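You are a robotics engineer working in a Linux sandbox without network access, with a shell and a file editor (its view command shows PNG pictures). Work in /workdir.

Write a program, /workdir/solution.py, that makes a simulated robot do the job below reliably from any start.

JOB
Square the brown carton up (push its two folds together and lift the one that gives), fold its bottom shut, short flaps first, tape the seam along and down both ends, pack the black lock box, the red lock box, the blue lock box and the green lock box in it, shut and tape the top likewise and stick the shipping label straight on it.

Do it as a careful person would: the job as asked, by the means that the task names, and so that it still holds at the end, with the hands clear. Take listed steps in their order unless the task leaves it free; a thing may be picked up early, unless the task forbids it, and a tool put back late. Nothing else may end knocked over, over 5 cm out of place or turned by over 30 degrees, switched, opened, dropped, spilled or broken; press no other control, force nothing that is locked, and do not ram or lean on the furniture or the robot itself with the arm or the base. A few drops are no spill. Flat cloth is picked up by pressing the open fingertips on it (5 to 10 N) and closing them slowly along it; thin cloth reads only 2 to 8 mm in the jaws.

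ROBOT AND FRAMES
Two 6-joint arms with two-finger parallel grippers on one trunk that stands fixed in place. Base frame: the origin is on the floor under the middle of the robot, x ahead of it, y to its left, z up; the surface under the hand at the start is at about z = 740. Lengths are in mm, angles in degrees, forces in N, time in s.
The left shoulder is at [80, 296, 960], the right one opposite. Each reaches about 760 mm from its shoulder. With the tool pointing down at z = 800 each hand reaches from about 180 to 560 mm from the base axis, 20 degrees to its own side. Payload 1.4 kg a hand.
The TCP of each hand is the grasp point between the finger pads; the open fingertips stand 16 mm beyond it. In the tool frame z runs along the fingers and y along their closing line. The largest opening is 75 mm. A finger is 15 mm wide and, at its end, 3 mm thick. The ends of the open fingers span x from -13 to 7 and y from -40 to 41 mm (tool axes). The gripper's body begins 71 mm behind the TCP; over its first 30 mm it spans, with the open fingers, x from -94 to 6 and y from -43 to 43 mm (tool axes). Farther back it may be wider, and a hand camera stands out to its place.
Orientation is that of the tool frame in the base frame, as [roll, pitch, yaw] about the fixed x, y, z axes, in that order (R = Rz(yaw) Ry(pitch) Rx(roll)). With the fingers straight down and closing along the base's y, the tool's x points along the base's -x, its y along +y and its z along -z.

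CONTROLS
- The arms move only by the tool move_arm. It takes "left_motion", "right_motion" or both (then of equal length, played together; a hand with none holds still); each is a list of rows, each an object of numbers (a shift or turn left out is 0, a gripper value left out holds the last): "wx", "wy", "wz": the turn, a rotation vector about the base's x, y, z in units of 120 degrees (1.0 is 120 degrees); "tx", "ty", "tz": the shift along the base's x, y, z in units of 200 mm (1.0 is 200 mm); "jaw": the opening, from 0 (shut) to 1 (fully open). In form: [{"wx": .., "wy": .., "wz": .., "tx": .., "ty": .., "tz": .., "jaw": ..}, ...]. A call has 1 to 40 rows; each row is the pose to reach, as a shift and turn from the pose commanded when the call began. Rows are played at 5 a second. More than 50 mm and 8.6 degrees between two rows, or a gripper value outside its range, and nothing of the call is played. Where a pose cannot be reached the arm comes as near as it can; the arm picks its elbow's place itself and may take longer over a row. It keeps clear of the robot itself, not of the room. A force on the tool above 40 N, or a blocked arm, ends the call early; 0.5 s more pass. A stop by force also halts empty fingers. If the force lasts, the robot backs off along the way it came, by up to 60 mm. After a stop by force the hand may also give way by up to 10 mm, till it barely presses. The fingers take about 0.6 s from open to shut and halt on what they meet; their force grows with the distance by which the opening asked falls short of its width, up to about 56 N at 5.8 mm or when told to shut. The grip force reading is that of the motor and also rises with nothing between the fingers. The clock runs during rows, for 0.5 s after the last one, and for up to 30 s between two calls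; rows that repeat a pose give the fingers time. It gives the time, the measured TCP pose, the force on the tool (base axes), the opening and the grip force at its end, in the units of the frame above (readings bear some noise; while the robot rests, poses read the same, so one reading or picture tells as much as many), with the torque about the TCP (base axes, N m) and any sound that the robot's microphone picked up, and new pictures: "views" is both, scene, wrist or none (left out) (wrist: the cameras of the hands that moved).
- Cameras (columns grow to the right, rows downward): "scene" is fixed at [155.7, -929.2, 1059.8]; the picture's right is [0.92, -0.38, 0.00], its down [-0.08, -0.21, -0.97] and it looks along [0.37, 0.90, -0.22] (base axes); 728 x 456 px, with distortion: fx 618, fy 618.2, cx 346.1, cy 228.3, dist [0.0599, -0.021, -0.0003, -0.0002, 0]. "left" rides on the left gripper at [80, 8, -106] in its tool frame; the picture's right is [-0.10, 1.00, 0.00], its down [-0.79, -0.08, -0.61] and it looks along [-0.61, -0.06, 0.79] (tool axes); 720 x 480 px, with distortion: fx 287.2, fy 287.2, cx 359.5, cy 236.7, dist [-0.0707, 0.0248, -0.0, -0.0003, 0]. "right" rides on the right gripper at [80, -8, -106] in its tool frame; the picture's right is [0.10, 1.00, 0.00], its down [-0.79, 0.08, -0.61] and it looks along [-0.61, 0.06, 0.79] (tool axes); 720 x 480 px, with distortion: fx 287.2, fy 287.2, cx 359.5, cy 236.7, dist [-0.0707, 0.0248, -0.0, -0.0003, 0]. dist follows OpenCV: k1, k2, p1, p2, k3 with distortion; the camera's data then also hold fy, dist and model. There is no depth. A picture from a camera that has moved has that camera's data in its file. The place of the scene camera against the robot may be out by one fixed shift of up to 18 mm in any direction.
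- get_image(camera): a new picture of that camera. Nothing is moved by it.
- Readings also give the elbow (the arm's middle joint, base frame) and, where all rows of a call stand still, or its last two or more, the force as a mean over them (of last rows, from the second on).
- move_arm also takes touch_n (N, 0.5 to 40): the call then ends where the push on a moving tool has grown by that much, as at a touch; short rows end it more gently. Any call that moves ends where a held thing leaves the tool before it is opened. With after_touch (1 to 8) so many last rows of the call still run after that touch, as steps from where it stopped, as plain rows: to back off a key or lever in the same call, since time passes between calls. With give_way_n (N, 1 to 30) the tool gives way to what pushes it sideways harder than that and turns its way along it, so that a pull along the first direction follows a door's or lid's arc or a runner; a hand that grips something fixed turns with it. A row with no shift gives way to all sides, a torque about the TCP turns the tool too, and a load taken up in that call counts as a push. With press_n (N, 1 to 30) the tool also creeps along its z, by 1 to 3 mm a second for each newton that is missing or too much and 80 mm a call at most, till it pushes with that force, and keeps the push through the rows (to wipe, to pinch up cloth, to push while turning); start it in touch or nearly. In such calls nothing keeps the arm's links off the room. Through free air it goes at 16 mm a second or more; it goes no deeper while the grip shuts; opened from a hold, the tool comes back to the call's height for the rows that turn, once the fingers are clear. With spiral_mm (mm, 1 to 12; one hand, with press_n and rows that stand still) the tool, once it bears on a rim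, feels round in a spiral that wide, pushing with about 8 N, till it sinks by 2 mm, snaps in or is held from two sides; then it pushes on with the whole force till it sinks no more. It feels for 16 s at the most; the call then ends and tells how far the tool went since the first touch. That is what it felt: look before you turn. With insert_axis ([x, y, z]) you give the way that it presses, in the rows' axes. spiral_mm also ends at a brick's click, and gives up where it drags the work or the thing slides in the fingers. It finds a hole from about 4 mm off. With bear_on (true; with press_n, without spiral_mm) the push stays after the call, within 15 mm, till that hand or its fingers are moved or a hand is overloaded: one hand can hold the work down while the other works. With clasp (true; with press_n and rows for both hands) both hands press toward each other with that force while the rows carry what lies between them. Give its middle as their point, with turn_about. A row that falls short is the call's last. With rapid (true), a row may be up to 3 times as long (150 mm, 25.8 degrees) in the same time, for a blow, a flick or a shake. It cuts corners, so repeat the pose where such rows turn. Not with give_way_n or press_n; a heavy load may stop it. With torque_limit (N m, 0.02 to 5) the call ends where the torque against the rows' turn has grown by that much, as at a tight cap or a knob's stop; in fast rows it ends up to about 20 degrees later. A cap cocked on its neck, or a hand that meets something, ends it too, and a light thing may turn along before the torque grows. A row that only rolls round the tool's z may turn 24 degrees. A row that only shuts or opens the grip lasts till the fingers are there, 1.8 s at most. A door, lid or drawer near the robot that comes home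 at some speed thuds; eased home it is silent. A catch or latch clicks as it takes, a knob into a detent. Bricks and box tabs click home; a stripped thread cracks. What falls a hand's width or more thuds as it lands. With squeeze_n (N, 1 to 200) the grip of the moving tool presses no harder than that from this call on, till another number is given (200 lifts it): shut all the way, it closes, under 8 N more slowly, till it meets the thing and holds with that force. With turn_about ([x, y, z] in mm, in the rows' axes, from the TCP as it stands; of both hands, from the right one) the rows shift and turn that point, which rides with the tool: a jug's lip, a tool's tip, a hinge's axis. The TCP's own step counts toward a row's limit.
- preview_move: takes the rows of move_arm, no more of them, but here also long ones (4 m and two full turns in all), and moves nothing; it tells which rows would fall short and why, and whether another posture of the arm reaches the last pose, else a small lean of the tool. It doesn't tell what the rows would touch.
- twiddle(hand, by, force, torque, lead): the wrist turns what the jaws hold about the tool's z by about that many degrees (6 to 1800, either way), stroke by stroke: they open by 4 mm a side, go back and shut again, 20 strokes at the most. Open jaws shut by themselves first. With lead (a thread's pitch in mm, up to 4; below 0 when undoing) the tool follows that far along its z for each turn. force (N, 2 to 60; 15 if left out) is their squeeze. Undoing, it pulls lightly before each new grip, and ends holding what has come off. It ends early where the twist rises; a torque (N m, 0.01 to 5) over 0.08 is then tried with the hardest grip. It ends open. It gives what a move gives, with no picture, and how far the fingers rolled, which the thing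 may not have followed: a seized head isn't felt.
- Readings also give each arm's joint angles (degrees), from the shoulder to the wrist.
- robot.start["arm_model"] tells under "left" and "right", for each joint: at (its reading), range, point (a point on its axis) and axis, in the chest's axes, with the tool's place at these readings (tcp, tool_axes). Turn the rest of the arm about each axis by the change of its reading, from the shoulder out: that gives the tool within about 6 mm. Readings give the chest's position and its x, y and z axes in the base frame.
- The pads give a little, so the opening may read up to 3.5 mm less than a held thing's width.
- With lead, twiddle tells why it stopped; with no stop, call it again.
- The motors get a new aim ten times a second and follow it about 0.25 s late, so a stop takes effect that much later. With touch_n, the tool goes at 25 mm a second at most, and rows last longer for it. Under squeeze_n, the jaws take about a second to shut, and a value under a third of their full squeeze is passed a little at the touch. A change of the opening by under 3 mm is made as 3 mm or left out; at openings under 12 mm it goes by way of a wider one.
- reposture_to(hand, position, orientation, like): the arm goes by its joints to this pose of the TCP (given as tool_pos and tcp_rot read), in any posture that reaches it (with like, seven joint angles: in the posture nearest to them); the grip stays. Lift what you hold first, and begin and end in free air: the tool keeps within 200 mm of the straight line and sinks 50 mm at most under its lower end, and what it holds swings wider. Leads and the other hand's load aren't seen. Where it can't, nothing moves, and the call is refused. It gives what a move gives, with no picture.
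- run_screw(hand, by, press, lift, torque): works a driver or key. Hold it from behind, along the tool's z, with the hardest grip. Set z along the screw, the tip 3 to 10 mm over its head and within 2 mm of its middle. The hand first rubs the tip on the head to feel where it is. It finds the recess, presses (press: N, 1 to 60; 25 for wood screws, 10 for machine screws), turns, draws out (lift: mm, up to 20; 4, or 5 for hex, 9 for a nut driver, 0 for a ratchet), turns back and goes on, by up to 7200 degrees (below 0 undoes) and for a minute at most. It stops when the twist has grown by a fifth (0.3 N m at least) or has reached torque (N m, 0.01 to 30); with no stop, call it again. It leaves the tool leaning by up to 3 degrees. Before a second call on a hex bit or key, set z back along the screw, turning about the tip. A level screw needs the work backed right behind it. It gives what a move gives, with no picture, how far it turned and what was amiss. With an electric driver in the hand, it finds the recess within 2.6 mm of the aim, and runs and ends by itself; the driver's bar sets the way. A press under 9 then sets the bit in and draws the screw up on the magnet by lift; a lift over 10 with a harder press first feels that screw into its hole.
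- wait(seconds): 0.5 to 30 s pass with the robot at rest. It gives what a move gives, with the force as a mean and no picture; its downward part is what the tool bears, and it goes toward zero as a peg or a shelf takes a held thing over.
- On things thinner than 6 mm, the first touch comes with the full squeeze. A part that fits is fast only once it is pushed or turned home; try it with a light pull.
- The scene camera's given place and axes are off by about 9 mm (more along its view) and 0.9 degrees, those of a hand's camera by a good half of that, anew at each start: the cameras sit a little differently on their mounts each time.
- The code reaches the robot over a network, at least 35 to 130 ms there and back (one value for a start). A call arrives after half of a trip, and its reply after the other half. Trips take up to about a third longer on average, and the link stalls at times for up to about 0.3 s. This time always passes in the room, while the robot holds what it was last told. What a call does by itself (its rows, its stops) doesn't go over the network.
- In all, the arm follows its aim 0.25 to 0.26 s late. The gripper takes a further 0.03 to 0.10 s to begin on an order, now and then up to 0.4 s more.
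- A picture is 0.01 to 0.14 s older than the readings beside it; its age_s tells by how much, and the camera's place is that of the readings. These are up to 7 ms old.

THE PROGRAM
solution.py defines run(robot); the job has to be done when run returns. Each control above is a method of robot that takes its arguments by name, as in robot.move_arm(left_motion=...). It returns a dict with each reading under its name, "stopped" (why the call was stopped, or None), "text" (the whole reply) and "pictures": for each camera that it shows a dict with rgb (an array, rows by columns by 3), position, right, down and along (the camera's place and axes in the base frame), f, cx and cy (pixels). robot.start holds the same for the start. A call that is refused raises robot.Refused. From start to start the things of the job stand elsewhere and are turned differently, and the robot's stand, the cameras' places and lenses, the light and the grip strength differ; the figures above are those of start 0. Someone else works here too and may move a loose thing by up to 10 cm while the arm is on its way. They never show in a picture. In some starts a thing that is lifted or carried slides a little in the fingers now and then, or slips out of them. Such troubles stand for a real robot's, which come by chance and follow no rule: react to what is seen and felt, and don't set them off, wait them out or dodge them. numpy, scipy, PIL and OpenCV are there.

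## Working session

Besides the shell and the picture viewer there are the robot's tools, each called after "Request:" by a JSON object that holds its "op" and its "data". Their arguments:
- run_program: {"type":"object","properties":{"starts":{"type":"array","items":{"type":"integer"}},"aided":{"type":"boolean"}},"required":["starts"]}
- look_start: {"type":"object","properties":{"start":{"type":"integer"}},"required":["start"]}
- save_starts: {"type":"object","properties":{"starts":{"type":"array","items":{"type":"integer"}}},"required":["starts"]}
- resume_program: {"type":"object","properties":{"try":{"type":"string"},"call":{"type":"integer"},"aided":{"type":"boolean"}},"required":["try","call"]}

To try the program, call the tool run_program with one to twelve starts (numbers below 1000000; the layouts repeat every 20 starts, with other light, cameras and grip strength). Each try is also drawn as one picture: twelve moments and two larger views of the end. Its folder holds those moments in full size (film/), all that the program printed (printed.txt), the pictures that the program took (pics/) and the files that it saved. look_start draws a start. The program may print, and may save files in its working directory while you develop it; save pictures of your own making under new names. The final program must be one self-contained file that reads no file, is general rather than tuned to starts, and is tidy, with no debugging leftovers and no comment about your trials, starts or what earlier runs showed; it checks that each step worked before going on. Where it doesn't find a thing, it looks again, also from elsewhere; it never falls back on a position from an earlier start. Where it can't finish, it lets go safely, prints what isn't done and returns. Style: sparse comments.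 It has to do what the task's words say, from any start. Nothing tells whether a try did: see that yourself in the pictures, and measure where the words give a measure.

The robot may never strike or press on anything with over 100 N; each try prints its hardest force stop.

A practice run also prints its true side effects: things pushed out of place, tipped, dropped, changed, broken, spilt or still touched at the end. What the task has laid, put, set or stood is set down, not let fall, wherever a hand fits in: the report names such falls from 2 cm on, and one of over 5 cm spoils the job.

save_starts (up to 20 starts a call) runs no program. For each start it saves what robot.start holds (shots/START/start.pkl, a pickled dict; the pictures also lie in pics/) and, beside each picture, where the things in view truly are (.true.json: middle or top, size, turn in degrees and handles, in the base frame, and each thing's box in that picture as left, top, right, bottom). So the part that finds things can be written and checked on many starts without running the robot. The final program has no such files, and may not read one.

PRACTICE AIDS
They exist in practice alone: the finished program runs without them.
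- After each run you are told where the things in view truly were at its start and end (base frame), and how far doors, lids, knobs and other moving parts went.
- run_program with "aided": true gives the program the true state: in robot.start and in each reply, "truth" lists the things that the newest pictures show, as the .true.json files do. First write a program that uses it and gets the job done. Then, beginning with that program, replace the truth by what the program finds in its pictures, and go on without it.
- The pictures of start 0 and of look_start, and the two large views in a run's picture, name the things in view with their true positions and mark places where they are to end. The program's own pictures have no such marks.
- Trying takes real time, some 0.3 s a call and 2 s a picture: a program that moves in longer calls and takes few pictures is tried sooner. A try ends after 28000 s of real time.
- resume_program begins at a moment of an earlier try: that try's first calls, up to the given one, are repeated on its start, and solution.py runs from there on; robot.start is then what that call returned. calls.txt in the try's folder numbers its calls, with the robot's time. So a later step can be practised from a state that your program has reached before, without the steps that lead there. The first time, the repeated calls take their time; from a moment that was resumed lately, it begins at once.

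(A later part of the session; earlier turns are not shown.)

```bash
cd /workdir/dev; cat gun.py fold.py pack.py
```

```text
ROLLER, GUN_MASS = np.array([148., -53.5, 30.]), .44
WORK_GRIP = pose([-47, -19, 24], facing(0, 25, 0, 180))
GUN_BALLS = np.array([[35 + 38 * np.cos(a), 7 + 38 * np.sin(a), z, 18] for a in np.arange(0, 6.2, .63) for z in (17, 43)] +
                     [[x, -19, 29, 20] for x in (-135, -105, -75, -45)] +
                     [[x, y, z, 13] for x, y in ((148, -53.5), (126, -37), (104, -25)) for z in (13, 30, 47)])


def gun_on(S, along, up, lean):
    """The gun with its roller's axle at a place over the seam S, leaning forward from the upright."""
    along, up, lean = np.broadcast_arrays(along, up, np.asarray(lean, float))
    return S @ pose(np.stack([along, 0 * along, up], -1), turn(Y, lean) @ np.array([[0, -1, 0], [0, 0, 1], [-1, 0, 0.]])) @ pose(-ROLLER)


def gun_ways(F, grip):
    T = F @ grip
    return np.stack([T @ pose(-65 * Z), T, shifted(T, 35 * Z)], -3)


class GunJob(Job):
    def hold_gun(self, grip):
        self.grip, arm = grip, self.right
        arm.held = np.c_[apply(inv(grip), GUN_BALLS[:, :3]), GUN_BALLS[:, 3]]
        arm.load = (6, apply(inv(grip), [20, -8, 28]), GUN_MASS)
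        arm.point = apply(inv(grip), ROLLER)

    def take_gun(self, grip):
        """False where the gun is no longer where it was, or is missed."""
        F, near = self.gun, gun_ways(self.gun, grip)[0]
        self.travel(right=near, jaw={'right': 50}, hold=2, views='wrist')
        self.find_gun(self.seen())
        if not np.less(apart(F, self.gun), (12, 6)).all() or apart(self.right.goal, near)[0] > 5:
            return False
        way = gun_ways(self.gun, grip)
        self.go(right=way[1], speed=70, hold=1)
        self.stay('right', jaw={'right': 0}, hold=4, squeeze_n=200)
        if not 18 < self.right.width < 26:
            self.stay('right', jaw={'right': 50}, hold=2)
            self.go(right=way[0], speed=100)
            return False
        self.hold_gun(grip)
        self.blocks = {name: b for name, b in self.blocks.items() if not name.startswith('gun')}
        self.go(right=way[2], speed=60, hold=1, views='wrist')
        self.show_gun()
        return True

    def lay_gun(self, F):
        arm, way = self.right, gun_ways(F, self.grip)
        self.travel(right=way[2], views='wrist')
        self.show_gun()
        self.go(right=way[1], speed=40)
        arm.held, arm.load, arm.point = np.zeros((0, 4)), None, TIP
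        self.stay('right', hold=1)
        self.stay('right', jaw={'right': 50}, hold=2)
        self.put_gun(F)
        self.go(right=way[0], speed=100, hold=1, views='wrist')
        self.find_gun(self.seen())

    def gun_places(self):
        """Places at which the gun is out of the way and can be taken for work, best first."""
        x, y, yaw = combinations(np.arange(100, 561, 20), np.arange(-680, -329, 20), np.arange(-60, 121, 10))
        F = pose(np.c_[x, y, 0 * x + TABLE], turn(Z, yaw))
        P = apply(F[:, None], GUN_BALLS[::2, :3])
        room = np.min([block_gap(P, 18, *b) for name, b in {**self.blocks, 'zone': self.zone}.items() if not name.startswith(('gun', 'table'))], 0)
        usable = (room > 20) & (self.on_table(P[:, :10]).min(1) > 20) & (self.on_table(P).min(1) > -30)
        F, bonus = F[usable], np.minimum(room, 70)[usable] / 10 - norm(F[usable, :3, 3] - self.home[:3, 3], axis=1) / 60
        return F[[i for score, i in self.ranked('right', gun_ways(F, WORK_GRIP), ('gun', 'table'), 50, bonus)]]

    def move_gun(self, places):
        x, tilt, roll = combinations([-50, -66], np.arange(-30, 46, 15), [0, 180])
        grips = pose(np.c_[x, 0 * x - 19, 0 * x + 24], facing(0, tilt, 0, roll))
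        for attempt in range(4):
            found = np.reshape(self.ranked('right', gun_ways(self.gun, grips), ('gun', 'table'), 50, -np.abs(tilt) / 10), (-1, 2))
            k, j = combinations(np.arange(len(found)), np.arange(len(places)))
            score, i = found[k, 0], found[k, 1].astype(int)
            best = len(k) and self.ranked('right', gun_ways(places[j], grips[i]), ('gun', 'table'), 50, score - j / 10, count=20)
            if not best:
                raise Failed('no way to move the tape gun')
            n = best[0][1]
            print('move gun', placing(places[j[n]]), x[i[n]], tilt[i[n]], roll[i[n]], best[0][0])
            if self.take_gun(grips[i[n]]):
                return self.lay_gun(places[j[n]])
        raise Failed('the tape gun cannot be taken')

    def ready_gun(self):
        """Turns the gun on the table where the hand cannot take it for work as it lies."""
        found = self.ranked('right', gun_ways(self.gun, WORK_GRIP)[None], ('gun', 'table'), 50)
        if not found or found[0][0] < 4:
            self.move_gun(self.gun_places())

    def fetch_gun(self):
        for attempt in range(4):
            self.ready_gun()
            if self.take_gun(WORK_GRIP):
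                return
        raise Failed('the tape gun cannot be taken')

    def roll(self, s, z, lean, force, normal=None, speed=35, **options):
        """One step of the gun's roller along the seam. Contact corrects the surface's place, the readings correct the drift."""
        S = self.seam
        self.go(left=self.left.goal, right=gun_on(S @ pose(self.bias + self.trim), s, z, lean) @ self.grip, speed=speed, spin=15, hold=1,
                rows=int(1.5 * abs(force[0] - self.right.push @ S[:3, 0]) + .5 * abs(force[2] - self.right.push[2])),
                push={'right': S[:3, :3] @ force, 'left': -.45 * force[0] * S[:3, 0] - 18 * Z}, **options)
        err = apply(inv(S), self.right.tip) - [s, 0, z] - self.bias
        if normal is not None:
            self.bias = self.bias + normal * (err @ normal)
            err -= normal * (err @ normal)
        self.trim = np.clip(self.trim - .6 * err, -20, 20)
        self.state(self.count, s, z, lean, 'F', self.right.exerted() @ S[:3, :3], 'err', err, 'bias', self.bias, 'trim', self.trim)

    def steady(self, rights):
        """The left fingertips press the carton down beside the seam, clear of these poses of the right hand."""
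        along, azimuth, tilt, roll = combinations([65, 80], np.arange(220, 330, 15), [30, 40, 50, 60], np.arange(0, 360, 30))
        T = tip_at(apply(self.seam, np.c_[along, 0 * along - 53, 0 * along]), facing(azimuth, tilt, 0, roll))
        ways = shifted(T[:, None], np.array([30, 0])[:, None] * Z)
        score, i = np.array(self.ranked('left', ways, ('carton inside', 'carton flap', 'carton wall'), 0, -tilt / 10, count=400)).T
        i = i.astype(int)
        gap = np.min([self.arm_gap(T[i], right[None], (0, None)) for right in rights], 0)
        k = np.argmax(np.minimum(gap, 12) + score / 3)
        print('steady', gap[k], score[k], along[i[k]], azimuth[i[k]], tilt[i[k]], roll[i[k]])
        self.go(left=shifted(self.left.goal, 25 * Z), push={'left': 0 * Z}, speed=50)
        self.travel(left=ways[i[k], 0], jaw={'left': 0})
        self.go(left=shifted(T[i[k]], 2 * Z), speed=50)
        self.go(left=T[i[k]], speed=5, push={'left': -14 * Z})
        self.state(self.count, 'steady', self.left.exerted(), apply(inv(self.seam), self.left.tip))

    def tape(self):
        self.seam = self.carton @ pose((TALL / 2 + 2) * Z, turn(Z, 90))
        self.bias, self.trim = np.zeros(3), np.zeros(3)
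        self.travel(right=gun_on(self.seam, -160, -60, 0) @ self.grip)
        self.roll(-138, -65, 0, 0 * X)
        self.roll(-127, -65, 0, 1.5 * X, X)
        for z, f in ((-65, 4), (-45, 4), (-45, 5), (-25, 5), (-25, 6), (-4, 6)):
            self.roll(-125, z, 0, f * X, X)
        self.roll(-126, -2, 1, 0 * X)
        self.roll(-122, 19, 2, 0 * X)
        self.roll(-98, 19, 4, 0 * X)
        self.roll(-96, 13, 5, -2 * Z, Z)
        for s in (-96, -75, -50, -20):
            self.roll(s, 12, np.interp(s, [-100, -15], [5, 12]), -6 * Z, Z)
        self.steady(gun_on(self.seam, [60, 105, 130, 125, 125, 128.], [12, 12, 12, -20, -70, -70.], [25, 38, 42, 46, 46, 36]) @ self.grip)
        for s in (15, 45, 75, 108):
            self.roll(s, 12, np.interp(s, [-15, 105], [12, 40]), -6 * Z, Z)
        self.roll(113, 14, 42, 0 * X)
        self.roll(133, 12, 44, 0 * X)
        self.roll(133, -6, 46, 0 * X)
        self.roll(126, -6, 47, -1.5 * X, X)
        for z, f in ((-6, 6), (-25, 6), (-25, 5), (-48, 5), (-48, 4), (-70, 4)):
            self.roll(125, z, 47, -f * X, X)
        for s, lean in ((125, 41), (126, 36), (128, 31)):
            self.roll(s, -70, lean, -4 * X)
            if 'snap' in str(self.reply.get('heard')):
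                break
        self.roll(135, -70, lean, 0 * X)
        self.go(right=gun_on(self.seam, [160, 160], [-60, 40], [38, 25]) @ self.grip)
        self.go(left=self.above('left', 30), push={'left': 0 * Z}, speed=60)


SHORT_STEPS = np.array([-22, -22, 0, 20, 35, 50, 70, 90, 105, 118])
LONG_STEPS = np.array([-15, -15, 0, 15, 30, 44, 58, 74, 90])
PINCH_STEPS = np.array([0, 15, 27, 38, 45, 52])
HOLD_STEPS, HOLD_WIDTH = np.array([10, 10, 28, 45, 60, 75, 90]), 40
FOOT = np.array([-52, 0, -16.5])
SHORT_FLAPS = ('carton inside', 'carton flap 090', 'carton flap 270')


class FoldJob(GunJob):
    def set_flaps(self, *flaps):
        self.put_carton(self.carton, flaps, self.below)

    def flap_ways(self, side, angles, along):
        """Ways of pushing a flap through these angles with the shut fingertips, and how good each is."""
        inward, sideways, roll, change = combinations(np.arange(-40, 41, 10), np.arange(-45, 46, 15), np.arange(0, 360, 30), [0, .5])
        lean = 1 - change[:, None] * np.clip(angles / angles[-1], 0, 1)
        R = turn(Y, inward[:, None] * lean) @ turn(X, sideways[:, None] * lean) @ (DOWN @ turn(Z, roll))[:, None]
        ways = self.on_flap(side, angles, along, self.carton[:3, :3] @ turn(Z, side) @ R)
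        ways[:, 0, 2, 3] += 45
        self.info = np.c_[inward, sideways, roll, change]
        return ways, -np.abs(inward - 25 + angles[2]) / 6 - np.abs(sideways) / 15

    def foot_ways(self, side):
        """Ways of pressing both short flaps down with the long edge of the fingers, leaving room for one long flap."""
        lean, way_round, skew, x = combinations(np.arange(-40, 41, 10), [90, -90], [-20, -10, 0, 10, 20], [-10, -20, -30])
        R = turn(Y, lean) @ turn(Z, way_round + skew) @ DOWN @ turn(Y, 34)
        feet = self.carton @ pose(R=turn(Z, side)) @ tip_at(x[:, None] * X + (TALL / 2 - 8) * Z, R, FOOT)
        self.info = np.c_[lean, way_round, skew, x]
        return shifted(feet[:, None], np.array([95, 45, 0, 0, 0, 0, 30, 95])[:, None] * Z), -np.abs(lean) / 10 - np.abs(skew) / 10

    def pinch_ways(self, side):
        """Ways of taking a flap by a corner, turning it inward and letting it go."""
        end, y, swing, roll = combinations([1, -1], [70, 80, 90, 98], np.arange(30, 81, 10), [90, -90])
        grips = pose(np.c_[0 * y, end * y, 0 * y + 56], turn(X, -end * swing) @ DOWN @ turn(Z, roll))
        ways = self.carton @ flap_pose(side, np.r_[0, PINCH_STEPS, PINCH_STEPS[2]]) @ grips[:, None]
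        ways[:, [0, -1]] = ways[:, [0, -1]] @ pose(-65 * Z)
        self.info = np.c_[end, y, swing, roll]
        return ways, -np.abs(y - 80) / 10

    def hold_ways(self, side):
        """Ways of pressing the last flap down and holding both, a finger on either side of the seam."""
        tilt, way_round, y = combinations(np.arange(20, 61, 5), [90, -90], [40, 50, 60, 70, 80])
        R = self.carton[:3, :3] @ turn(-X, tilt) @ turn(Z, way_round) @ DOWN
        tips = apply(self.carton @ flap_pose(side, HOLD_STEPS), [3.5, 0, 55]) - (HOLD_WIDTH / 2 + 1.5) * self.carton[:3, :3] @ heading(side)
        tips[0, 2] += 45
        self.hinfo = np.c_[tilt, way_round, y]
        return tip_at(tips + y[:, None, None] * self.carton[:3, 1], R[:, None], [0, 0, 15]), -np.abs(tilt - 45) / 10 - y / 3

    def plan_long(self):
        options, flaps = [], self.flaps.values()
        for side in (0, 180):
            ways, bonus = self.pinch_ways(side); wi = self.info
            feet, ease = self.foot_ways(side); fi = self.info
            self.set_flaps(-5, 98, -5, 98)
            ranks = {'left': self.ranked('left', ways, ('carton inside', f'carton flap {side:03}'), 4, bonus, most=6, count=80)}
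            self.set_flaps(*np.roll([42, 90, -10, 90], side // 90))
            ranks['right'] = self.ranked('right', feet, SHORT_FLAPS, 0, ease, most=8, count=40)
            score, i, j = self.pair({'right': feet, 'left': ways[:, [0, 1, 1, 2, 3, 4, 4, 4]]}, ranks)
            if i is not None:
                options.append((score, side, ways[i], feet[j], wi[i], fi[j]))
        self.set_flaps(*flaps)
        return sorted(options, key=lambda o: -o[0])

    def plan_pair(self, sides, angles, alongs):
        options, skip = [], ('carton inside', *(f'carton flap {side:03}' for side in sides))
        for order in (sides, sides[::-1]):
            for along in alongs:
                paths, ranks, info = {}, {}, {}
                for h, side in zip(HANDS, order):
                    paths[h], bonus = self.flap_ways(side, angles, along if side == sides[0] else -along)
                    ranks[h] = self.ranked(h, paths[h], skip, 0, bonus, count=60)
                score, i, j = self.pair(paths, ranks)
                if i is not None:
                    options.append((score, dict(zip(HANDS, order)), {'left': paths['left'][i], 'right': paths['right'][j]}, along, self.info[i], self.info[j]))
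        return sorted(options, key=lambda o: -o[0])

    def bear(self, side, angle, force, drag=0.):
        """A force across a flap, with a share along it that presses the carton on the table."""
        return -force * (self.carton @ flap_pose(side, angle))[:3, :3] @ [1, 0, drag]

    def push_pair(self, sides, angles, forces, alongs=(0,)):
        """Two fingertips push opposite flaps over, so that their forces on the carton cancel."""
        for attempt in range(4):
            options = self.plan_pair(sides, angles, alongs)
            if not options:
                raise Failed('no room to fold the flaps')
            score, order, ways = options[0][:3]
            print(score, order, *options[0][3:])
            moved = self.arrive({h: ways[h][0] for h in HANDS}, jaw={h: 0 for h in HANDS})
            if moved is not None:
                break
        else:
            raise Failed('the carton does not stay in its place')
        at = lambda k: {h: moved @ ways[h][k] for h in HANDS}
        self.go(**at(1), speed=80)
        self.go(**at(2), speed=40)
        for k, force in enumerate(forces, 3):
            self.go(**at(k), speed=45, push={h: self.bear(order[h], angles[k], force) for h in HANDS}, hold=1 + 15 * (k == len(angles) - 1))
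            self.state(self.count, angles[k], self.left.exerted(), self.right.exerted())
        back = np.flatnonzero(angles >= .45 * angles[-1])[::-1]
        self.go(**at(back), speed=70, push={h: 0 * Z for h in HANDS})
        self.go(**{h: self.above(h, 60) for h in HANDS})
        self.state(self.count, 'free')

    def fold_short(self):
        self.push_pair((90, 270), SHORT_STEPS, (4.5, 4.5, 4.5, 3.5, 2.5, 2.5, 2.5))
        self.set_flaps(0, 70, 0, 70)
        self.find_carton()

    def fold_long(self):
        for attempt in range(4):
            options = self.plan_long()
            if not options:
                raise Failed('no room to fold the long flaps')
            score, side, pinch, foot = options[0][:4]
            print(score, side, *options[0][4:])
            moved = self.arrive({'left': pinch[0], 'right': foot[0]}, jaw={'right': 0, 'left': 30})
            if moved is not None:
                break
        else:
            raise Failed('the carton does not stay in its place')
        pinch, foot = moved @ pinch, moved @ foot
        self.right.point = FOOT
        self.go(left=pinch[1], right=foot[1], speed=60)
        self.go(left=pinch[1], right=foot[2], speed=40, push={'right': -4 * Z}, jaw={'left': 0}, squeeze_n=30, hold=2)
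        self.state(self.count, 'foot', self.right.exerted())
        self.go(left=pinch[2:5], spin=20, push={'left': -3 * Z}, hold=1)
        self.go(right=foot[-1], speed=80, push={'right': 0 * Z})
        self.right.point = TIP
        self.go(left=pinch[5:7], spin=20)
        self.state(self.count, 'turned')
        other = 180 - side
        self.set_flaps(*np.roll([PINCH_STEPS[-1], 88, 0, 88], side // 90))
        ways, bonus = zip(*[self.flap_ways(other, LONG_STEPS, along * (1 - other / 90)) for along in (-50, -35, -20)])
        ways, bonus = np.concatenate(ways), np.concatenate([b + 2 * k for k, b in enumerate(bonus)])
        ranks = {'right': self.ranked('right', ways, SHORT_FLAPS + (f'carton flap {other:03}', f'carton wall {other}'), 0, bonus, False, 8, 120)}
        holds, bonus = self.hold_ways(side)
        ranks['left'] = self.ranked('left', holds, 'carton', HOLD_WIDTH, bonus)
        score, i, j = self.pair({'left': holds, 'right': ways[:, [-1] * len(HOLD_STEPS)]}, ranks, (HOLD_WIDTH, 0))
        if i is None:
            raise Failed('no room to fold the last flap')
        way, hold = ways[j], inv(self.carton) @ holds[i]
        print(score, self.hinfo[i], self.info[j % len(self.info)], j // len(self.info))
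        self.travel(right=way[0])
        self.go(right=way[1], speed=80)
        self.go(right=way[2], speed=40)
        for k, j in zip(range(3, len(way)), (6, 6, 5, 4, 3, 3)):
            force = self.bear(other, LONG_STEPS[k], 6)
            self.go(left=pinch[j], right=way[k], speed=45, spin=25, push={'right': force, 'left': -force * [1, 1, 0] - 2 * Z}, hold=1)
            self.state(self.count, LONG_STEPS[k], self.left.exerted(), self.right.exerted())
        self.stay('left', push={'left': 0 * Z})
        self.stay('left', jaw={'left': 26}, hold=2)
        self.go(left=pinch[7], speed=60, hold=1, views='wrist')
        self.state(self.count, 'let go')
        self.set_flaps(*np.roll([28, 90, 90, 90], side // 90))
        self.find_carton(self.seen(), ('left',))
        self.hold_shut(side, self.carton @ hold)
        self.go(right=self.above('right', 60), push={'right': 0 * Z})
        self.state(self.count, 'held', self.left.exerted())
        self.find_carton(hands=('right',))

    def hold_shut(self, side, way):
        self.travel(left=way[0], jaw={'left': HOLD_WIDTH})
        self.go(left=way[1:3], speed=60)
        for k, force in enumerate((3.5, 6, 6.5), 3):
            self.go(left=way[k], speed=45, push={'left': self.bear(side, HOLD_STEPS[k], force)})
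            self.state(self.count, self.left.exerted())
        self.go(left=way[-1], speed=30, push={'left': -15 * Z}, hold=2)
        self.set_flaps(90, 90, 90, 90)


TIP_CORNERS = np.array([[x, y, 16.] for x in (-7, 6.5) for y in (-3, 3)])


SLOTS = ((False, -1), (False, 1), (True, -1), (True, 1))


class PackJob(FoldJob):
    def lay_down(self, goal, force=11., pivot=np.array([-48., 0, 0])):
        """Lifts the standing carton between two fingertips, so that it swings over, and lays it down with its open end near."""
        K = self.carton
        first, last = K @ pose(pivot), goal @ pose([-pivot[0], 0, -pivot[2]], turn(Y, 90))
        path = blend(first, last, [0, .3, .4, 1, 1])
        path[1:-1, 2, 3] = TABLE + np.array([160, 182, 140])
        azimuth, tilt, roll = combinations(np.arange(-60, 61, 15), np.arange(30, 59, 7), np.arange(0, 360, 15))
        ways, ranks, points = {}, {}, {}
        for h, s in SIDE.items():
            R = facing(azimuth - 90 * s, tilt, 0, roll)
            depth = s * R[:, 1] @ TIP_CORNERS.T
            points[h], depth = TIP_CORNERS[depth.argmin(1)], np.sort(depth, 1)
            holds = tip_at(s * LONG / 2 * Y, R, points[h])
            ways[h] = path[[0, 0, 1, 2, 3, 4, 4]] @ shifted(holds[:, None], s * np.array([25, 0, 0, 0, 0, 0, 25])[:, None] * Y)
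            body = hand_balls(h, 0)
            off = s * apply(holds[:, None], body[:, :3])[..., 1] - body[:, 3] - LONG / 2
            free = np.flatnonzero((off > .1 * (16 - body[:, 2]) - 4).all(1))
            bonus = 6 * np.minimum(depth[:, 1] - depth[:, 0], 1.5) - np.abs(azimuth) / 20
            ranks[h] = [(score, free[i]) for score, i in self.ranked(h, ways[h][free], 'carton', 0, bonus[free], count=40)]
        score, *chosen = self.pair(ways, ranks)
        if chosen[0] is None:
            raise Failed('no hold to turn the carton over by')
        print('lay', score, [(azimuth[i], tilt[i], roll[i]) for i in chosen], [r[0] for r in ranks.values()])
        at = lambda k: {h: ways[h][i, k] for h, i in zip(HANDS, chosen)}
        inward = lambda F, n: {h: -n * s * F[:3, 1] for h, s in SIDE.items()}
        self.travel(**at(0), jaw={h: 0 for h in HANDS})
        for h, i in zip(HANDS, chosen):
            self.arms[h].point = points[h][i]
        self.go(**at(1), speed=25)
        self.go(**at(1), rows=8, push=inward(first, force), hold=1)
        self.go(**at([2, 3]), speed=25, push=inward(path[2], force), hold=8)
        self.go(**at([4, 5]), speed=30, push=inward(last, force))
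        self.go(**at(5), rows=6, push=inward(last, 0))
        self.go(**at(6), speed=50)
        self.state()
        self.left.point = self.right.point = TIP
        self.put_carton(goal, (0, 0, 0, 0), 4)

    def inside(self, x, y, z, tilt, yaw):
        """A box in the carton, by its middle and that middle's height over the table."""
        x, y, z, tilt, yaw = np.broadcast_arrays(x, y, z - TALL / 2 - self.below, tilt, yaw)
        return self.carton @ pose(np.stack([x, y, z], -1), turn(-Y, tilt) @ turn(Z, yaw)) @ pose(-18 * Z)

    def slot_ways(self, far, end):
        """The right hand's grips and ways that lower a box into one end of the carton, best first."""
        found = []
        tilt, entry, skew, way_round, y = (a[:, None] for a in combinations([12, 16, 20] if far else [0, 4, 8], [0, 10, 20], [-5, 0, 5], [90, -90], [30, 42]))
        share = np.array([0, .2, .5, 1, 1])
        B = self.inside(share * (29 if far else tilt - 10), end * (y + (55 - y) * share), np.array([190, 150, 110, 75, 31]), entry + (tilt - entry) * share, way_round + skew)
        for lean, offset in zip(*combinations([-15, -5, 5, 10, 15, 25], [-24, -12, 0, 12, 24])):
            grip = box_grip(lean, offset)
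            self.right.held = np.c_[apply(inv(grip), BOX_BALLS[:, :3]), BOX_BALLS[:, 3]]
            bonus = -np.abs(tilt / 4 - 3 * far) - np.abs(skew) / 2 - abs(offset) / 12
            found += [(score, grip, B[i] @ grip, (lean, offset, *(a[i, 0] for a in (tilt, entry, skew, way_round, y))))
                      for score, i in self.ranked('right', B @ grip, ('carton inside', 'table'), 64, bonus[:, 0], most=8, count=10)[:1]]
        self.right.held = np.zeros((0, 4))
        return sorted(found, key=lambda f: -f[0])

    def draw_near(self, end):
        """The shut fingers draw the box at this end to the near wall."""
        held = inv(self.carton) @ self.right.goal
        tilt, y = (a[:, None] for a in combinations([4, 8, 12, 16], [-10, 0, 10, 20]))
        x, y, z = np.broadcast_arrays([38, 38, -10, -4], apply(held, TIP)[1] + end * y, np.array([65, 31, 31, 65]) - TALL / 2 - self.below)
        ways = self.carton @ tip_at(np.stack([x, y, z], -1), turn(-Y, tilt) @ held[:3, :3])
        found = self.ranked('right', ways, 'carton inside', 0, -np.abs(y[:, 0] - 55 * end) / 10, most=8)
        print('draw', found[:1])
        if found:
            self.go(right=ways[found[0][1], 0], jaw={'right': 0}, hold=2)
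            self.go(right=ways[found[0][1], 1:], speed=50)

    def pack(self, colour, slot):
        for attempt in range(3):
            self.locate()
            self.find_box(colour)
            options = self.slot_ways(*slot)
            if not options:
                raise Failed('no way into the carton')
            options = [o for o in options if o[0] > options[0][0] - 4]
            print(colour, [(round(o[0]), o[3]) for o in options])
            grips = pose(R=turn(Z, [0, 180.]))[:, None] @ np.array([o[1] for o in options])
            found = self.ranked('right', self.over(self.boxes[colour] @ grips.reshape(-1, 4, 4)), (colour, 'table'), 75, np.tile([o[0] for o in options], 2), most=10)
            if found:
                break
            self.move_box(colour, self.free_places(colour, options[0][1]))
        else:
            raise Failed(f'the {colour} box cannot be taken')
        twin, i = divmod(found[0][1], len(options))
        grip, way = options[i][1:3]
        self.boxes[colour] = self.boxes[colour] @ pose(R=turn(Z, 180. * twin))
        self.park('left')
        self.take_box('right', colour, grip)
        self.travel(right=way[0])
        self.show_box('right', colour, grip)
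        self.go(right=way[1:4], speed=70, spin=25)
        self.go(right=way[4], speed=40, hold=1)
        self.show_box('right', colour, grip)
        self.stay('right', jaw={'right': 63}, hold=2)
        self.right.held = np.zeros((0, 4))
        self.go(right=way[3], speed=90)
        if not slot[0]:
            self.draw_near(slot[1])
        self.go(right=way[2::-1], speed=90, views='wrist')
        self.show_box('right', colour, grip)
        self.state()
```

```bash
cd /workdir/dev; cat rig.py e41.py; cat s.sh dr.sh dry.py ov.py
```

```text
import pickle, time, copy, threading, os
np.set_printoptions(precision=1, suppress=True, linewidth=200, legacy='1.25')
_out = open('out.txt', 'a', buffering=1)
_print = print
LIMIT = [900]


def _watch():
    while time.process_time() < LIMIT[0]:
        time.sleep(5)
    _print('watchdog', flush=True)
    os._exit(3)


threading.Thread(target=_watch, daemon=True).start()


def print(*a, **k):
    _print(*a, file=_out)


class Dev:
    """Logging and resuming."""
    quiet = False

    def resume(self, src=None, cal=None):
        self.log, self.shots = [], {}
        if src and os.path.exists(f'/workdir/runs/{src}/log2.pkl'):
            self.log = [l for l in pickle.load(open(f'/workdir/runs/{src}/log2.pkl', 'rb')) if l['reply']['time'] <= self.reply['time'] + .01]
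            for h in HANDS:
                self.arms[h].__dict__.update(copy.deepcopy(self.log[-1]['arms'][h]))
            self.__dict__.update(copy.deepcopy(self.log[-1].get('memo', {})))
            self.count = self.log[-1]['n']
        elif src:
            old = [l for l in pickle.load(open(f'/workdir/runs/{src}/log.pkl', 'rb')) if l[2]['time'] <= self.reply['time'] + .01]
            self.count = old[-1][0]
            for h in HANDS:
                arm = self.arms[h]
                arm.aim = old[-1][1][h]
                arm.lead = ik(h, arm.aim)[0] - arm.q
        else:
            self.count = 0
        if cal:
            for h, p in pickle.load(open(f'/workdir/dev/{cal}.pkl', 'rb')).items():
                self.arms[h].par = p
        Body.take(self, self.reply)
        self.blocks.update(FURNITURE)
        self.__dict__.setdefault('known', {}).update({t['name']: t for t in self.reply.get('truth', [])})
        self.t0 = time.time()
        print('resumed', self.count, self.reply['time'])
        return self

    def take(self, reply):
        before = {h: self.arms[h].read for h in HANDS}
        Body.take(self, reply)
        self.count += 1
        self.__dict__.setdefault('known', {}).update({t['name']: t for t in reply.get('truth', [])})
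        extra = [k + ': ' + str(v) for k, v in reply.items() if v and not any(s in k for s in (
            'tool_pos', 'tcp_rot', 'force', 'torque', 'width', 'joint', 'elbow', 'chest', 'text', 'time', 'truth', 'pictures'))]
        s = f"#{self.count} t={reply['time']} ({time.time() - self.t0:.0f})"
        for h, a in self.arms.items():
            if apart(before[h], a.read)[0] > .25 or np.any(a.push):
                p = apply(a.now, a.point)
                s += f" | {h[0]} {p} err {p - apply(a.goal, a.point)} F {a.exerted()} w {a.width}"
        if not self.quiet or extra:
            print(s, *extra)
        memo = {k: v for k, v in self.__dict__.items() if k in getattr(self, 'MEMO', ())}
        self.log.append({'n': self.count, 'arms': {h: copy.deepcopy(a.__dict__) for h, a in self.arms.items()}, 'memo': copy.deepcopy(memo),
                         'reply': {k: v for k, v in reply.items() if k not in ('pictures', 'text')}})
        for h in reply.get('pictures') or {}:
            if h in HANDS:
                self.shots[self.count, h] = {k: v for k, v in self.view(h).__dict__.items() if k not in ('rgb', 'free')} | {'width': self.arms[h].width}
                cv2.imwrite(f'c{self.count:03d}_{h}.png', reply['pictures'][h]['rgb'][..., 2::-1])
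            else:
                cv2.imwrite(f'c{self.count:03d}_{h}.png', reply['pictures'][h]['rgb'][..., 2::-1])

    def save(self):
        pickle.dump(self.log, open('log2.pkl', 'wb'))
        pickle.dump(self.shots, open('shots.pkl', 'wb'))

    def truth(self):
        return {t['name'].replace('brown carton ', ''): t for t in self.reply.get('truth', [])}

    def carton_true(self, end='bottom'):
        T, P, Q = self.truth(), [], []
        s = 1 if end == 'bottom' else -1
        for n, t in T.items():
            w = n.split()
            if n == 'brown carton':
                P.append([-76.5, 0, 0]); Q.append(t['centre'])
            elif 'pivot' in t and w[0] in ('front', 'back', 'left', 'right'):
                c = {'front': [-76.5, 0, 46], 'back': [76.5, 0, 46], 'left': [0, 111.5, 42], 'right': [0, -111.5, 42]}[w[0]]
                P.append([c[0], c[1], c[2] * {'wall': 0, 'bottom': 1, 'top': -1}[w[1]]]); Q.append(t['centre' if w[1] == 'wall' else 'pivot'])
        if len(P) < 3:
            return None
        P, Q = np.array(P, float) * [s, 1, s], np.array(Q, float)
        R = Rotation.align_vectors(Q - Q.mean(0), P - P.mean(0))[0].as_matrix()
        return pose(Q.mean(0) - R @ P.mean(0), R)

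    def state(self, *a):
        T, K = self.truth(), self.carton_true()
        print('    ', *a, K is not None and f"K {K[:3, 3]} yaw {bearing(K[:3, 1]) - 90:.1f}" + (f" z {K[:3, 2].round(2).tolist()}" if abs(K[2, 2]) < .9995 else ''),
              *[''.join(w[0] for w in k.split()[:2]) + '=' + str(round(t['now'])) for k, t in sorted(T.items()) if 'now' in t and (abs(t['now']) > 2.5 and k not in ('back wall', 'left wall'))])


class Rig(Dev, PackJob):
    MEMO = ("seam", "bias", "trim", "end", "grip", "flaps", "below", 'carton', 'blocks', 'gun', 'boxes', 'label', 'notes', 'start', 'known', 'top', 'flat', 'shear',
            'leaflet', 'home', 'work', 'gauge', 'rest', 'todo', 'packed', 'zone')

    def frame(self):
        """Turn and shift from the true frame into the calibrated one, from the things as first found."""
        P, Q = [], []
        for n, F in [(c + ' lock box', B) for c, B in self.boxes.items()] + [('shipping label', self.label), ('brown carton', self.flat), ('blue tape gun', self.gun)]:
            if n in self.known:
                P.append([*self.known[n]['centre'][:2], 0]); Q.append([*F[:2, 3], 0])
        P, Q = np.array(P), np.array(Q)
        R = turn(Z, rotvec(Rotation.align_vectors(Q - Q.mean(0), P - P.mean(0))[0].as_matrix())[2] * 0 + np.degrees(np.arctan2(np.cross(P - P.mean(0), Q - Q.mean(0))[:, 2].sum(), ((P - P.mean(0)) * (Q - Q.mean(0))).sum())))
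        self.gauge = pose(Q.mean(0) - R @ P.mean(0), R)
        print('gauge', round(bearing(R[:, 0]), 2), (Q - P).mean(0)[:2], 'left over', np.abs(apply(self.gauge, P) - Q).max())

    def against(self, name, F, shape, offset=0, period=360):
        t = {t['name']: t for t in self.reply.get('truth', [])}.get(name)
        fits = [(round(f[1], 2), round(f[2])) for f in getattr(shape, 'fits', [])]
        e = t and placing(F) - placing(self.gauge @ place([*t['centre'][:2], t['yaw'] + offset]))
        print('  found', self.count, name, placing(F), fits, 'err', t and np.r_[e[:2], wrap(e[2], period)], (t or {}).get('tilt') or '')

    def find_flat(self, *a, **k):
        super().find_flat(*a, **k); self.against('brown carton', self.flat, FLAT_CARTON, 90)

    def find_gun(self, *a, **k):
        super().find_gun(*a, **k); self.against('blue tape gun', self.gun, GUN)

    def find_box(self, c, *a, **k):
        super().find_box(c, *a, **k); self.against(c + ' lock box', self.boxes[c], BOX_TOP, 0, 180)

    def find_carton(self, *a, **k):
        super().find_carton(*a, **k)
        K, C = self.carton_true(getattr(self, 'end', 'bottom')), self.carton
        K = K is not None and self.gauge @ K
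        print('  found', self.count, 'carton', C[:3, 3], round(bearing(C[:3, 1]) - 90, 1), 'shear', round(self.shear, 1), np.array(list(self.flaps.values())).round(),
              [(round(f[1], 2), round(f[2])) for f in self.shape.fits], 'err', K is not False and np.r_[(C - K)[:3, 3], wrap(bearing(C[:3, 1]) - bearing(K[:3, 1]), 180)])
        self.state()

    def show_box(self, h, colour):
        t = self.truth().get(colour + ' lock box')
        B = self.arms[h].now @ inv(self.grip)
        print('   box', self.count, colour, self.arms[h].width, t and ('err', apply(B, 18 * Z) - apply(self.gauge, t['centre']), round(wrap(bearing(B[:3, 0]) - t['yaw'] - bearing(self.gauge[:3, 0]), 180), 1), t['tilt']), 'F', self.arms[h].exerted())

    def show_gun(self):
        t = self.truth().get('blue tape gun')
        F = self.right.now @ inv(self.grip)
        print('   gun', self.count, self.right.width, t and ('err', apply(F, 29 * Z) - apply(self.gauge, t['centre']), round(wrap(bearing(F[:3, 0]) - t['yaw'] - bearing(self.gauge[:3, 0])), 1), t['tilt']), 'F', self.right.exerted())

    def wall_angle(self):
        return 180 - self.truth()['back wall']['now']


def run(robot):
    g = Rig(robot).resume(*SRC)
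    try:
        main(g)
    except Failed as e:
        print('FAILED', e)
    except Exception:
        import traceback
        print(traceback.format_exc())
    finally:
        g.save()


SRC = (None, None)


def main(g):
    g.quiet = True
    g.survey()
    g.frame()
    g.stay('left', 'right')
    print('wall', placing(g.blocks['wall'][0] @ pose(254 * Y)), 'CPU', time.process_time())
    g.choose_work_place()
    g.square()
    g.stand_up()
    g.ready_gun()
    g.fold_short()
    g.fold_long()
    g.fetch_gun()
    print('CPU', time.process_time())
#!/bin/bash
# s.sh run starts...: compact logs
cd /workdir; r=$1; shift
for s in "$@"; do echo "== $s"; sed -E 's/^(#[0-9]+) t=.* (heard: .*|stopped: .{0,70}).*$/\1 \2/; s/bb=90 fb=90 lb=90 rb=90//; s/([0-9]\.[0-9][0-9])[0-9]{3,}/\1/g; s/\. / /g; s/\.\]/]/g; s/ +/ /g; s/\[ /[/g; s/ \]/]/g; s/ lock box//; s/brown carton/flat/; s/blue tape gun/gun/' runs/${r}_start$s/out.txt | grep -v "^resumed" | grep -E "${G:-.}" | cut -c1-${W:-170} | tail -n ${T:-200}; tail -n 3 runs/${r}_start$s/printed.txt | cut -c1-200; done
#!/bin/bash
# dr.sh call code run...: dry runs, two at a time
cd /workdir; n=$1; code=$2; shift; shift
printf '%s\n' "$@" | xargs -P 2 -I{} sh -c "timeout 270 python3 dev/dry.py {} $n \"$code\" > /tmp/dry_{}.txt 2>&1"
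for r in "$@"; do echo == $r; sed -E 's/([0-9]\.[0-9])[0-9]{4,}/\1/g; s/ +/ /g; s/\[ /[/g; s/\. / /g' /tmp/dry_$r.txt | grep -v "^resumed\|^walls\|in hand" | cut -c1-${W:-150}; done
# dry run against a perfect robot and perfect sight: dry.py run call [experiment code]
import os, sys
os.makedirs('/tmp/dry%d' % os.getpid(), exist_ok=True); os.chdir('/tmp/dry%d' % os.getpid())
open('out.txt','w').close()
exec(open('/workdir/solution.py').read())
src, n0 = sys.argv[1], int(sys.argv[2])
class Fake:
    Refused = Exception
    def __init__(s):
        l = [l for l in pickle.load(open(f'/workdir/runs/{src}/log2.pkl','rb')) if l['n']==n0][0]; s.start = dict(l['reply']); s.r = dict(s.start)
    def move_arm(s, **a):
        r = dict(s.r); r.pop('pictures', None); r['truth'] = []
        for h in HANDS:
            if h+'_motion' in a:
                T = fk(h, g.arms[h].q)
                r[h+'_tool_pos'] = list(T[:3,3]); r[h+'_tcp_rot'] = list(Rotation.from_matrix(T[:3,:3]).as_euler('xyz', degrees=True))
                n = len(a[h+'_motion']); j = a[h+'_motion'][-1].get('jaw')
                if j is not None: r[h+'_gripper_width'] = 75*j or {20: 55, 200: 22}.get(a.get('squeeze_n'), 3 * ('squeeze_n' in a))
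        r['time'] = round(r['time']+n*.2+.6,1); r['stopped']=None
        s.r = r
        return r
Seeing.seen = lambda s: [0]
def _find(self, name, target, spot, views=(), hands=HANDS, far=330., **options):
    if not views: self.watch(target, hands, far, **options)
    if name == 'carton':
        K = self.carton; return np.array([*K[:2, 3], bearing(K[:3, 1]) - 90, 0, *self.flaps.values()])
    return placing({'flat carton': self.flat, 'tape gun': self.gun}.get(name, self.boxes.get(name.split()[0])))
Seeing.find = _find
Shape.fit = lambda s, v, p: (np.array(p, float), 1, 1000 - abs(p[3]))
Shape.carried = lambda s, v, F, *a: (F, 1, 1000)
Shape.fits = []
Rig.wall_angle = lambda s: 0
Rig.state = Rig.against = Rig.show_box = Rig.show_gun = Rig.frame = Rig.survey = lambda *a: None
Rig.find_carton = Seeing.find_carton
g = Rig(Fake()).resume(src)
g.__dict__.setdefault('home', g.gun); g.__dict__.pop('seen', 0)
try: exec(sys.argv[3]) if len(sys.argv) > 3 else main(g)
except Failed as e: print('FAILED', e)
except Exception as e:
    import traceback; print(traceback.format_exc()[-900:])
_print(open('out.txt').read()[-int(os.environ.get('N', 6000)):], 'end', g.reply['time'], round(time.process_time()), flush=True)
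os._exit(0)
# ov.py run scale cols n:hand ... : pictures with the estimate (yellow) drawn in
exec(open('/workdir/dev/lib.py').read())
def overlay(run,n,h,S={},Ls={}):
    if run not in S: S[run]=shots(run); Ls[run]=logs(run)
    v=S[run][n,h]; L=Ls[run]; m=L[min(n+1,max(L))]['memo']; im=v.rgb[...,::-1].copy()
    if m.get('carton') is not None: draw_carton(im,v,m['carton'],list(m['flaps'].values()))
    if m.get('gun') is not None and any(k.startswith('gun') for k in m['blocks']):
        for f in GUN.faces(placing(m['gun'])): draw(im,v,f)
    for c,B in m.get('boxes',{}).items():
        if c in m['blocks']: draw_box(im,v,B)
    cv2.putText(im,f'{run[-7:]} {n}{h}',(5,20),0,.6,(0,0,255),2)
    return im[:400]
if __name__=='__main__':
    sc,cols=float(sys.argv[1]),int(sys.argv[2]); ims=[]
    for a in sys.argv[3:]:
        if '_' in a: run=a
        else: ims.append(cv2.resize(overlay(run,int(a[:-1]),a[-1]),None,fx=sc,fy=sc,interpolation=cv2.INTER_AREA))
    sheet(ims,cols)
```

```bash
cd /workdir/dev; sed -n 1,75p vision.py; cat lib.py | head -90; ls ../runs | tail -20
```

```text
TABLE = 740.


def finger_hulls(width):
    out = []
    for s in (1, -1):
        y = s * width / 2
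        out.append(np.array([[x, y + s * t, z] for x, t, z in (
            (5, 0, 17), (-8, 0, 17), (5, 3, 17), (-8, 3, 17), (8, 0, -66), (8, 29, -66), (-60, 0, -60), (-60, 29, -60))]))
    return out


class View:
    """One picture with its camera's pose in the base frame."""

    def __init__(self, pic, hand=None, read=None, width=75.):
        U, _, Vt = np.linalg.svd(np.c_[pic['right'], pic['down'], pic['along']])
        self.told = pose(pic['position'], U @ Vt)
        self.T = self.told
        self.rgb = np.ascontiguousarray(pic['rgb'][..., :3])
        self.f = np.array([pic['f'], pic.get('fy', pic['f'])])
        self.c = np.array([pic['cx'], pic['cy']])
        self.dist = np.array(pic.get('dist', [0] * 5), float)
        self.hand, self.read = hand, read
        self.free = np.full(self.rgb.shape[:2], 255, np.uint8)
        if hand:
            self.hide(read, finger_hulls(width), 7)
            self.free[355:] = 0

    @cached_property
    def tone(self):
        """Log red and log blue against green, with the grey gripper as the neutral, and log brightness."""
        c = np.log(cv2.GaussianBlur(self.rgb[:360].astype(np.float32), (0, 0), .7) + 4)
        cast = np.log(self.rgb[400:440, 250:470].mean((0, 1), dtype=np.float32) + 4)
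        c -= cast - cast[1]
        return (1000 * np.dstack([c[..., 0] - c[..., 1], c[..., 2] - c[..., 1], c.mean(2)])).astype(np.int16)

    def tones(self, P):
        tone, seen = self.sample(P, self.tone)
        return tone * np.float32(.001), seen

    def sight(self, P):
        """From the camera to these points, and a pixel's size there."""
        d = P - self.T[:3, 3]
        return d, norm(d, axis=-1) / self.f[0]

    def hide_balls(self, P, r):
        for u, size in zip(self.project(P), r / self.sight(P)[1]):
            cv2.circle(self.free, tuple(u.astype(int).tolist()), int(1.2 * size + 2), 0, -1)

    def hide(self, T, hulls, margin=0):
        for pts in hulls:
            P = apply(T, pts)
            a = np.linspace(0, 1, 9)[:, None, None, None]
            u = self.project((P[:, None] * a + P[None] * (1 - a)).reshape(-1, 3))
            u = u[u[:, 0] > -5e3]
            if len(u) > 2:
                hull = cv2.convexHull(u.astype(np.int32))
                cv2.fillConvexPoly(self.free, hull, 0)
                if margin:
                    cv2.polylines(self.free, [hull], True, 0, 2 * margin)

    def project(self, P):
        Q = (np.asarray(P, float) - self.T[:3, 3]) @ self.T[:3, :3]
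        x = Q[..., :2] / np.maximum(Q[..., 2:], 1)
        r2 = (x * x).sum(-1, keepdims=True)
        k = self.dist
        u = x * (1 + r2 * (k[0] + r2 * k[1])) * self.f + self.c
        u[(r2[..., 0] > (5 if self.hand else 1.3)) | (Q[..., 2] < 10)] = -1e4
        return u

    def rays(self, u):
        K = np.array([[self.f[0], 0, self.c[0]], [0, self.f[1], self.c[1]], [0, 0, 1]])
import pickle, json, glob, sys, os
exec(open('/workdir/dev/core.py').read()); exec(open('/workdir/dev/vision.py').read()); exec(open('/workdir/dev/sight.py').read())
np.set_printoptions(precision=1, suppress=True, linewidth=200)
def arms_of(par):
    A={h:ArmModel(h) for h in HANDS}
    for h in HANDS: A[h].par=par[h]
    return A
def load_views(f, arms=None):
    out=[]
    for d in pickle.load(open(f,'rb')):
        v=View.__new__(View); v.__dict__.update(d)
        if arms and v.hand: v.T=arms[v.hand].camera(v.read,v.told)
        out.append(v)
    return out
def truth0(s):
    T={}
    for c in ['scene','left','right']:
        for t in json.load(open(f'/workdir/shots/{s%20}/pics/000_{c}.true.json'))['things']: T[t['name']]=t
    return T
def mosaic(views,z,step=1.,lo=(50,-700),hi=(950,560)):
    G=level_grid(z,step,lo,hi); S=[v.sample(G) for v in views]
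    I=np.array([np.where(m[...,None],a,np.nan) for a,m in S],np.float32)
    import warnings; warnings.simplefilter('ignore')
    return np.nan_to_num(np.nanmedian(I,0)).astype(np.uint8), G
exec(open('/workdir/dev/space.py').read()); exec(open('/workdir/dev/motion.py').read())
def shots(run):
    out={}
    for (n,h),d in pickle.load(open(f'/workdir/runs/{run}/shots.pkl','rb')).items():
        f=f'/workdir/runs/{run}/c{n:03d}_{h}.png'
        if not os.path.exists(f): continue
        v=View.__new__(View); v.__dict__.update(d)
        v.rgb=np.ascontiguousarray(cv2.imread(f)[...,::-1]); v.free=np.full(v.rgb.shape[:2],255,np.uint8)
        v.hide(v.read,finger_hulls(d['width']),7); v.free[355:]=0
        out[n,h[0]]=v
    return out
def logs(run):
    return {l['n']:l for l in pickle.load(open(f'/workdir/runs/{run}/log2.pkl','rb'))}
def plane(v,T,xr,yr,step=.25,tick=10,label=''):
    x,y=np.meshgrid(np.arange(xr[0],xr[1],step),np.arange(yr[1],yr[0],-step))
    im=v.sample(apply(T,np.dstack([x,y,0*x])))[0][...,::-1].copy()
    o=im.copy()
    for a in range(int(np.ceil(xr[0]/tick))*tick,xr[1],tick):
        u=int((a-xr[0])/step); cv2.line(o,(u,0),(u,o.shape[0]),(255,255,0),1)
    for a in range(int(np.ceil(yr[0]/tick))*tick,yr[1],tick):
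        u=int((yr[1]-a)/step); cv2.line(o,(0,u),(o.shape[1],u),(255,255,0),1)
    im=cv2.addWeighted(im,.8,o,.2,0)
    for a in range(int(np.ceil(xr[0]/tick/2))*tick*2,xr[1],tick*2): cv2.putText(im,str(a),(int((a-xr[0])/step)+1,10),0,.35,(0,255,255),1)
    for a in range(int(np.ceil(yr[0]/tick/2))*tick*2,yr[1],tick*2): cv2.putText(im,str(a),(0,int((yr[1]-a)/step)-1),0,.35,(0,255,255),1)
    cv2.putText(im,label,(30,im.shape[0]-6),0,.5,(0,255,255),1)
    return im
def sheet(ims,cols,out='/workdir/v/m.png'):
    H=max(i.shape[0] for i in ims); W=max(i.shape[1] for i in ims)
    M=np.zeros(((len(ims)+cols-1)//cols*H,cols*W,3),np.uint8)
    for k,i in enumerate(ims):
        r,c=divmod(k,cols); M[r*H:r*H+i.shape[0],c*W:c*W+i.shape[1]]=i
    cv2.imwrite(out,M)
class NoRobot:
    start={'left_tool_pos':[317,236,955],'left_tcp_rot':[180,0,180],'right_tool_pos':[317,-99,961],'right_tcp_rot':[180,0,180]}
def model():
    b=Body(NoRobot)
    for a in b.arms.values(): a.par[:]=0; a.par[12:18]=ArmModel.MEAN[12:18]
    return b
for _f in ('find','boxes','job','gun','fold','pack'): exec(open(f'/workdir/dev/{_f}.py').read())
def job():
    b=PackJob(NoRobot)
    for a in b.arms.values(): a.par[:]=0; a.par[12:18]=ArmModel.MEAN[12:18]
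    return b
def true_carton(l,end='bottom'):
    s=open('/workdir/dev/rig.py').read(); ns=dict(globals())
    exec('class D:\n'+s[s.index('    def truth(self)'):s.index('    def state(self')],ns)
    d=ns['D'](); d.reply=l['reply']; return d.carton_true(end)
def draw(im,v,pts,col=(0,255,255),closed=True):
    pts=np.asarray(pts,float); pts=np.r_[pts,pts[:1]] if closed else pts
    for a,b in zip(pts[:-1],pts[1:]):
        u=v.project(np.linspace(a,b,12)); u=u[u[:,0]>-5e3]
        if len(u)>1: cv2.polylines(im,[(u*16).astype(np.int32)],False,col,1,cv2.LINE_AA,4)
def draw_carton(im,v,K,flaps=(0,0,0,0),col=(0,255,255)):
    for side,a in zip(SIDES,flaps):
        h=(LONG if side%180==0 else WIDE)/2
        draw(im,v,apply(K@flap_pose(side,a),[[0,2-h,0],[0,2-h,FLAP],[0,h-2,FLAP],[0,h-2,0]]),col)
        draw(im,v,apply(K@flap_pose(side,0),[[0,-h,0],[0,-h,-TALL],[0,h,-TALL],[0,h,0]]),col)
def draw_box(im,v,B,col=(255,0,255)):
    draw(im,v,apply(B,[[x*47.5,y*28,36] for x,y in ((1,1),(1,-1),(-1,-1),(-1,1))]),col)
062_start0
063_start1
063_start11
063_start16
063_start18
063_start19
063_start5
063_start8
064_start0
064_start11
064_start16
064_start2
064_start5
064_start8
065_start0
065_start11
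065_start16
065_start19
065_start5
065_start8
```

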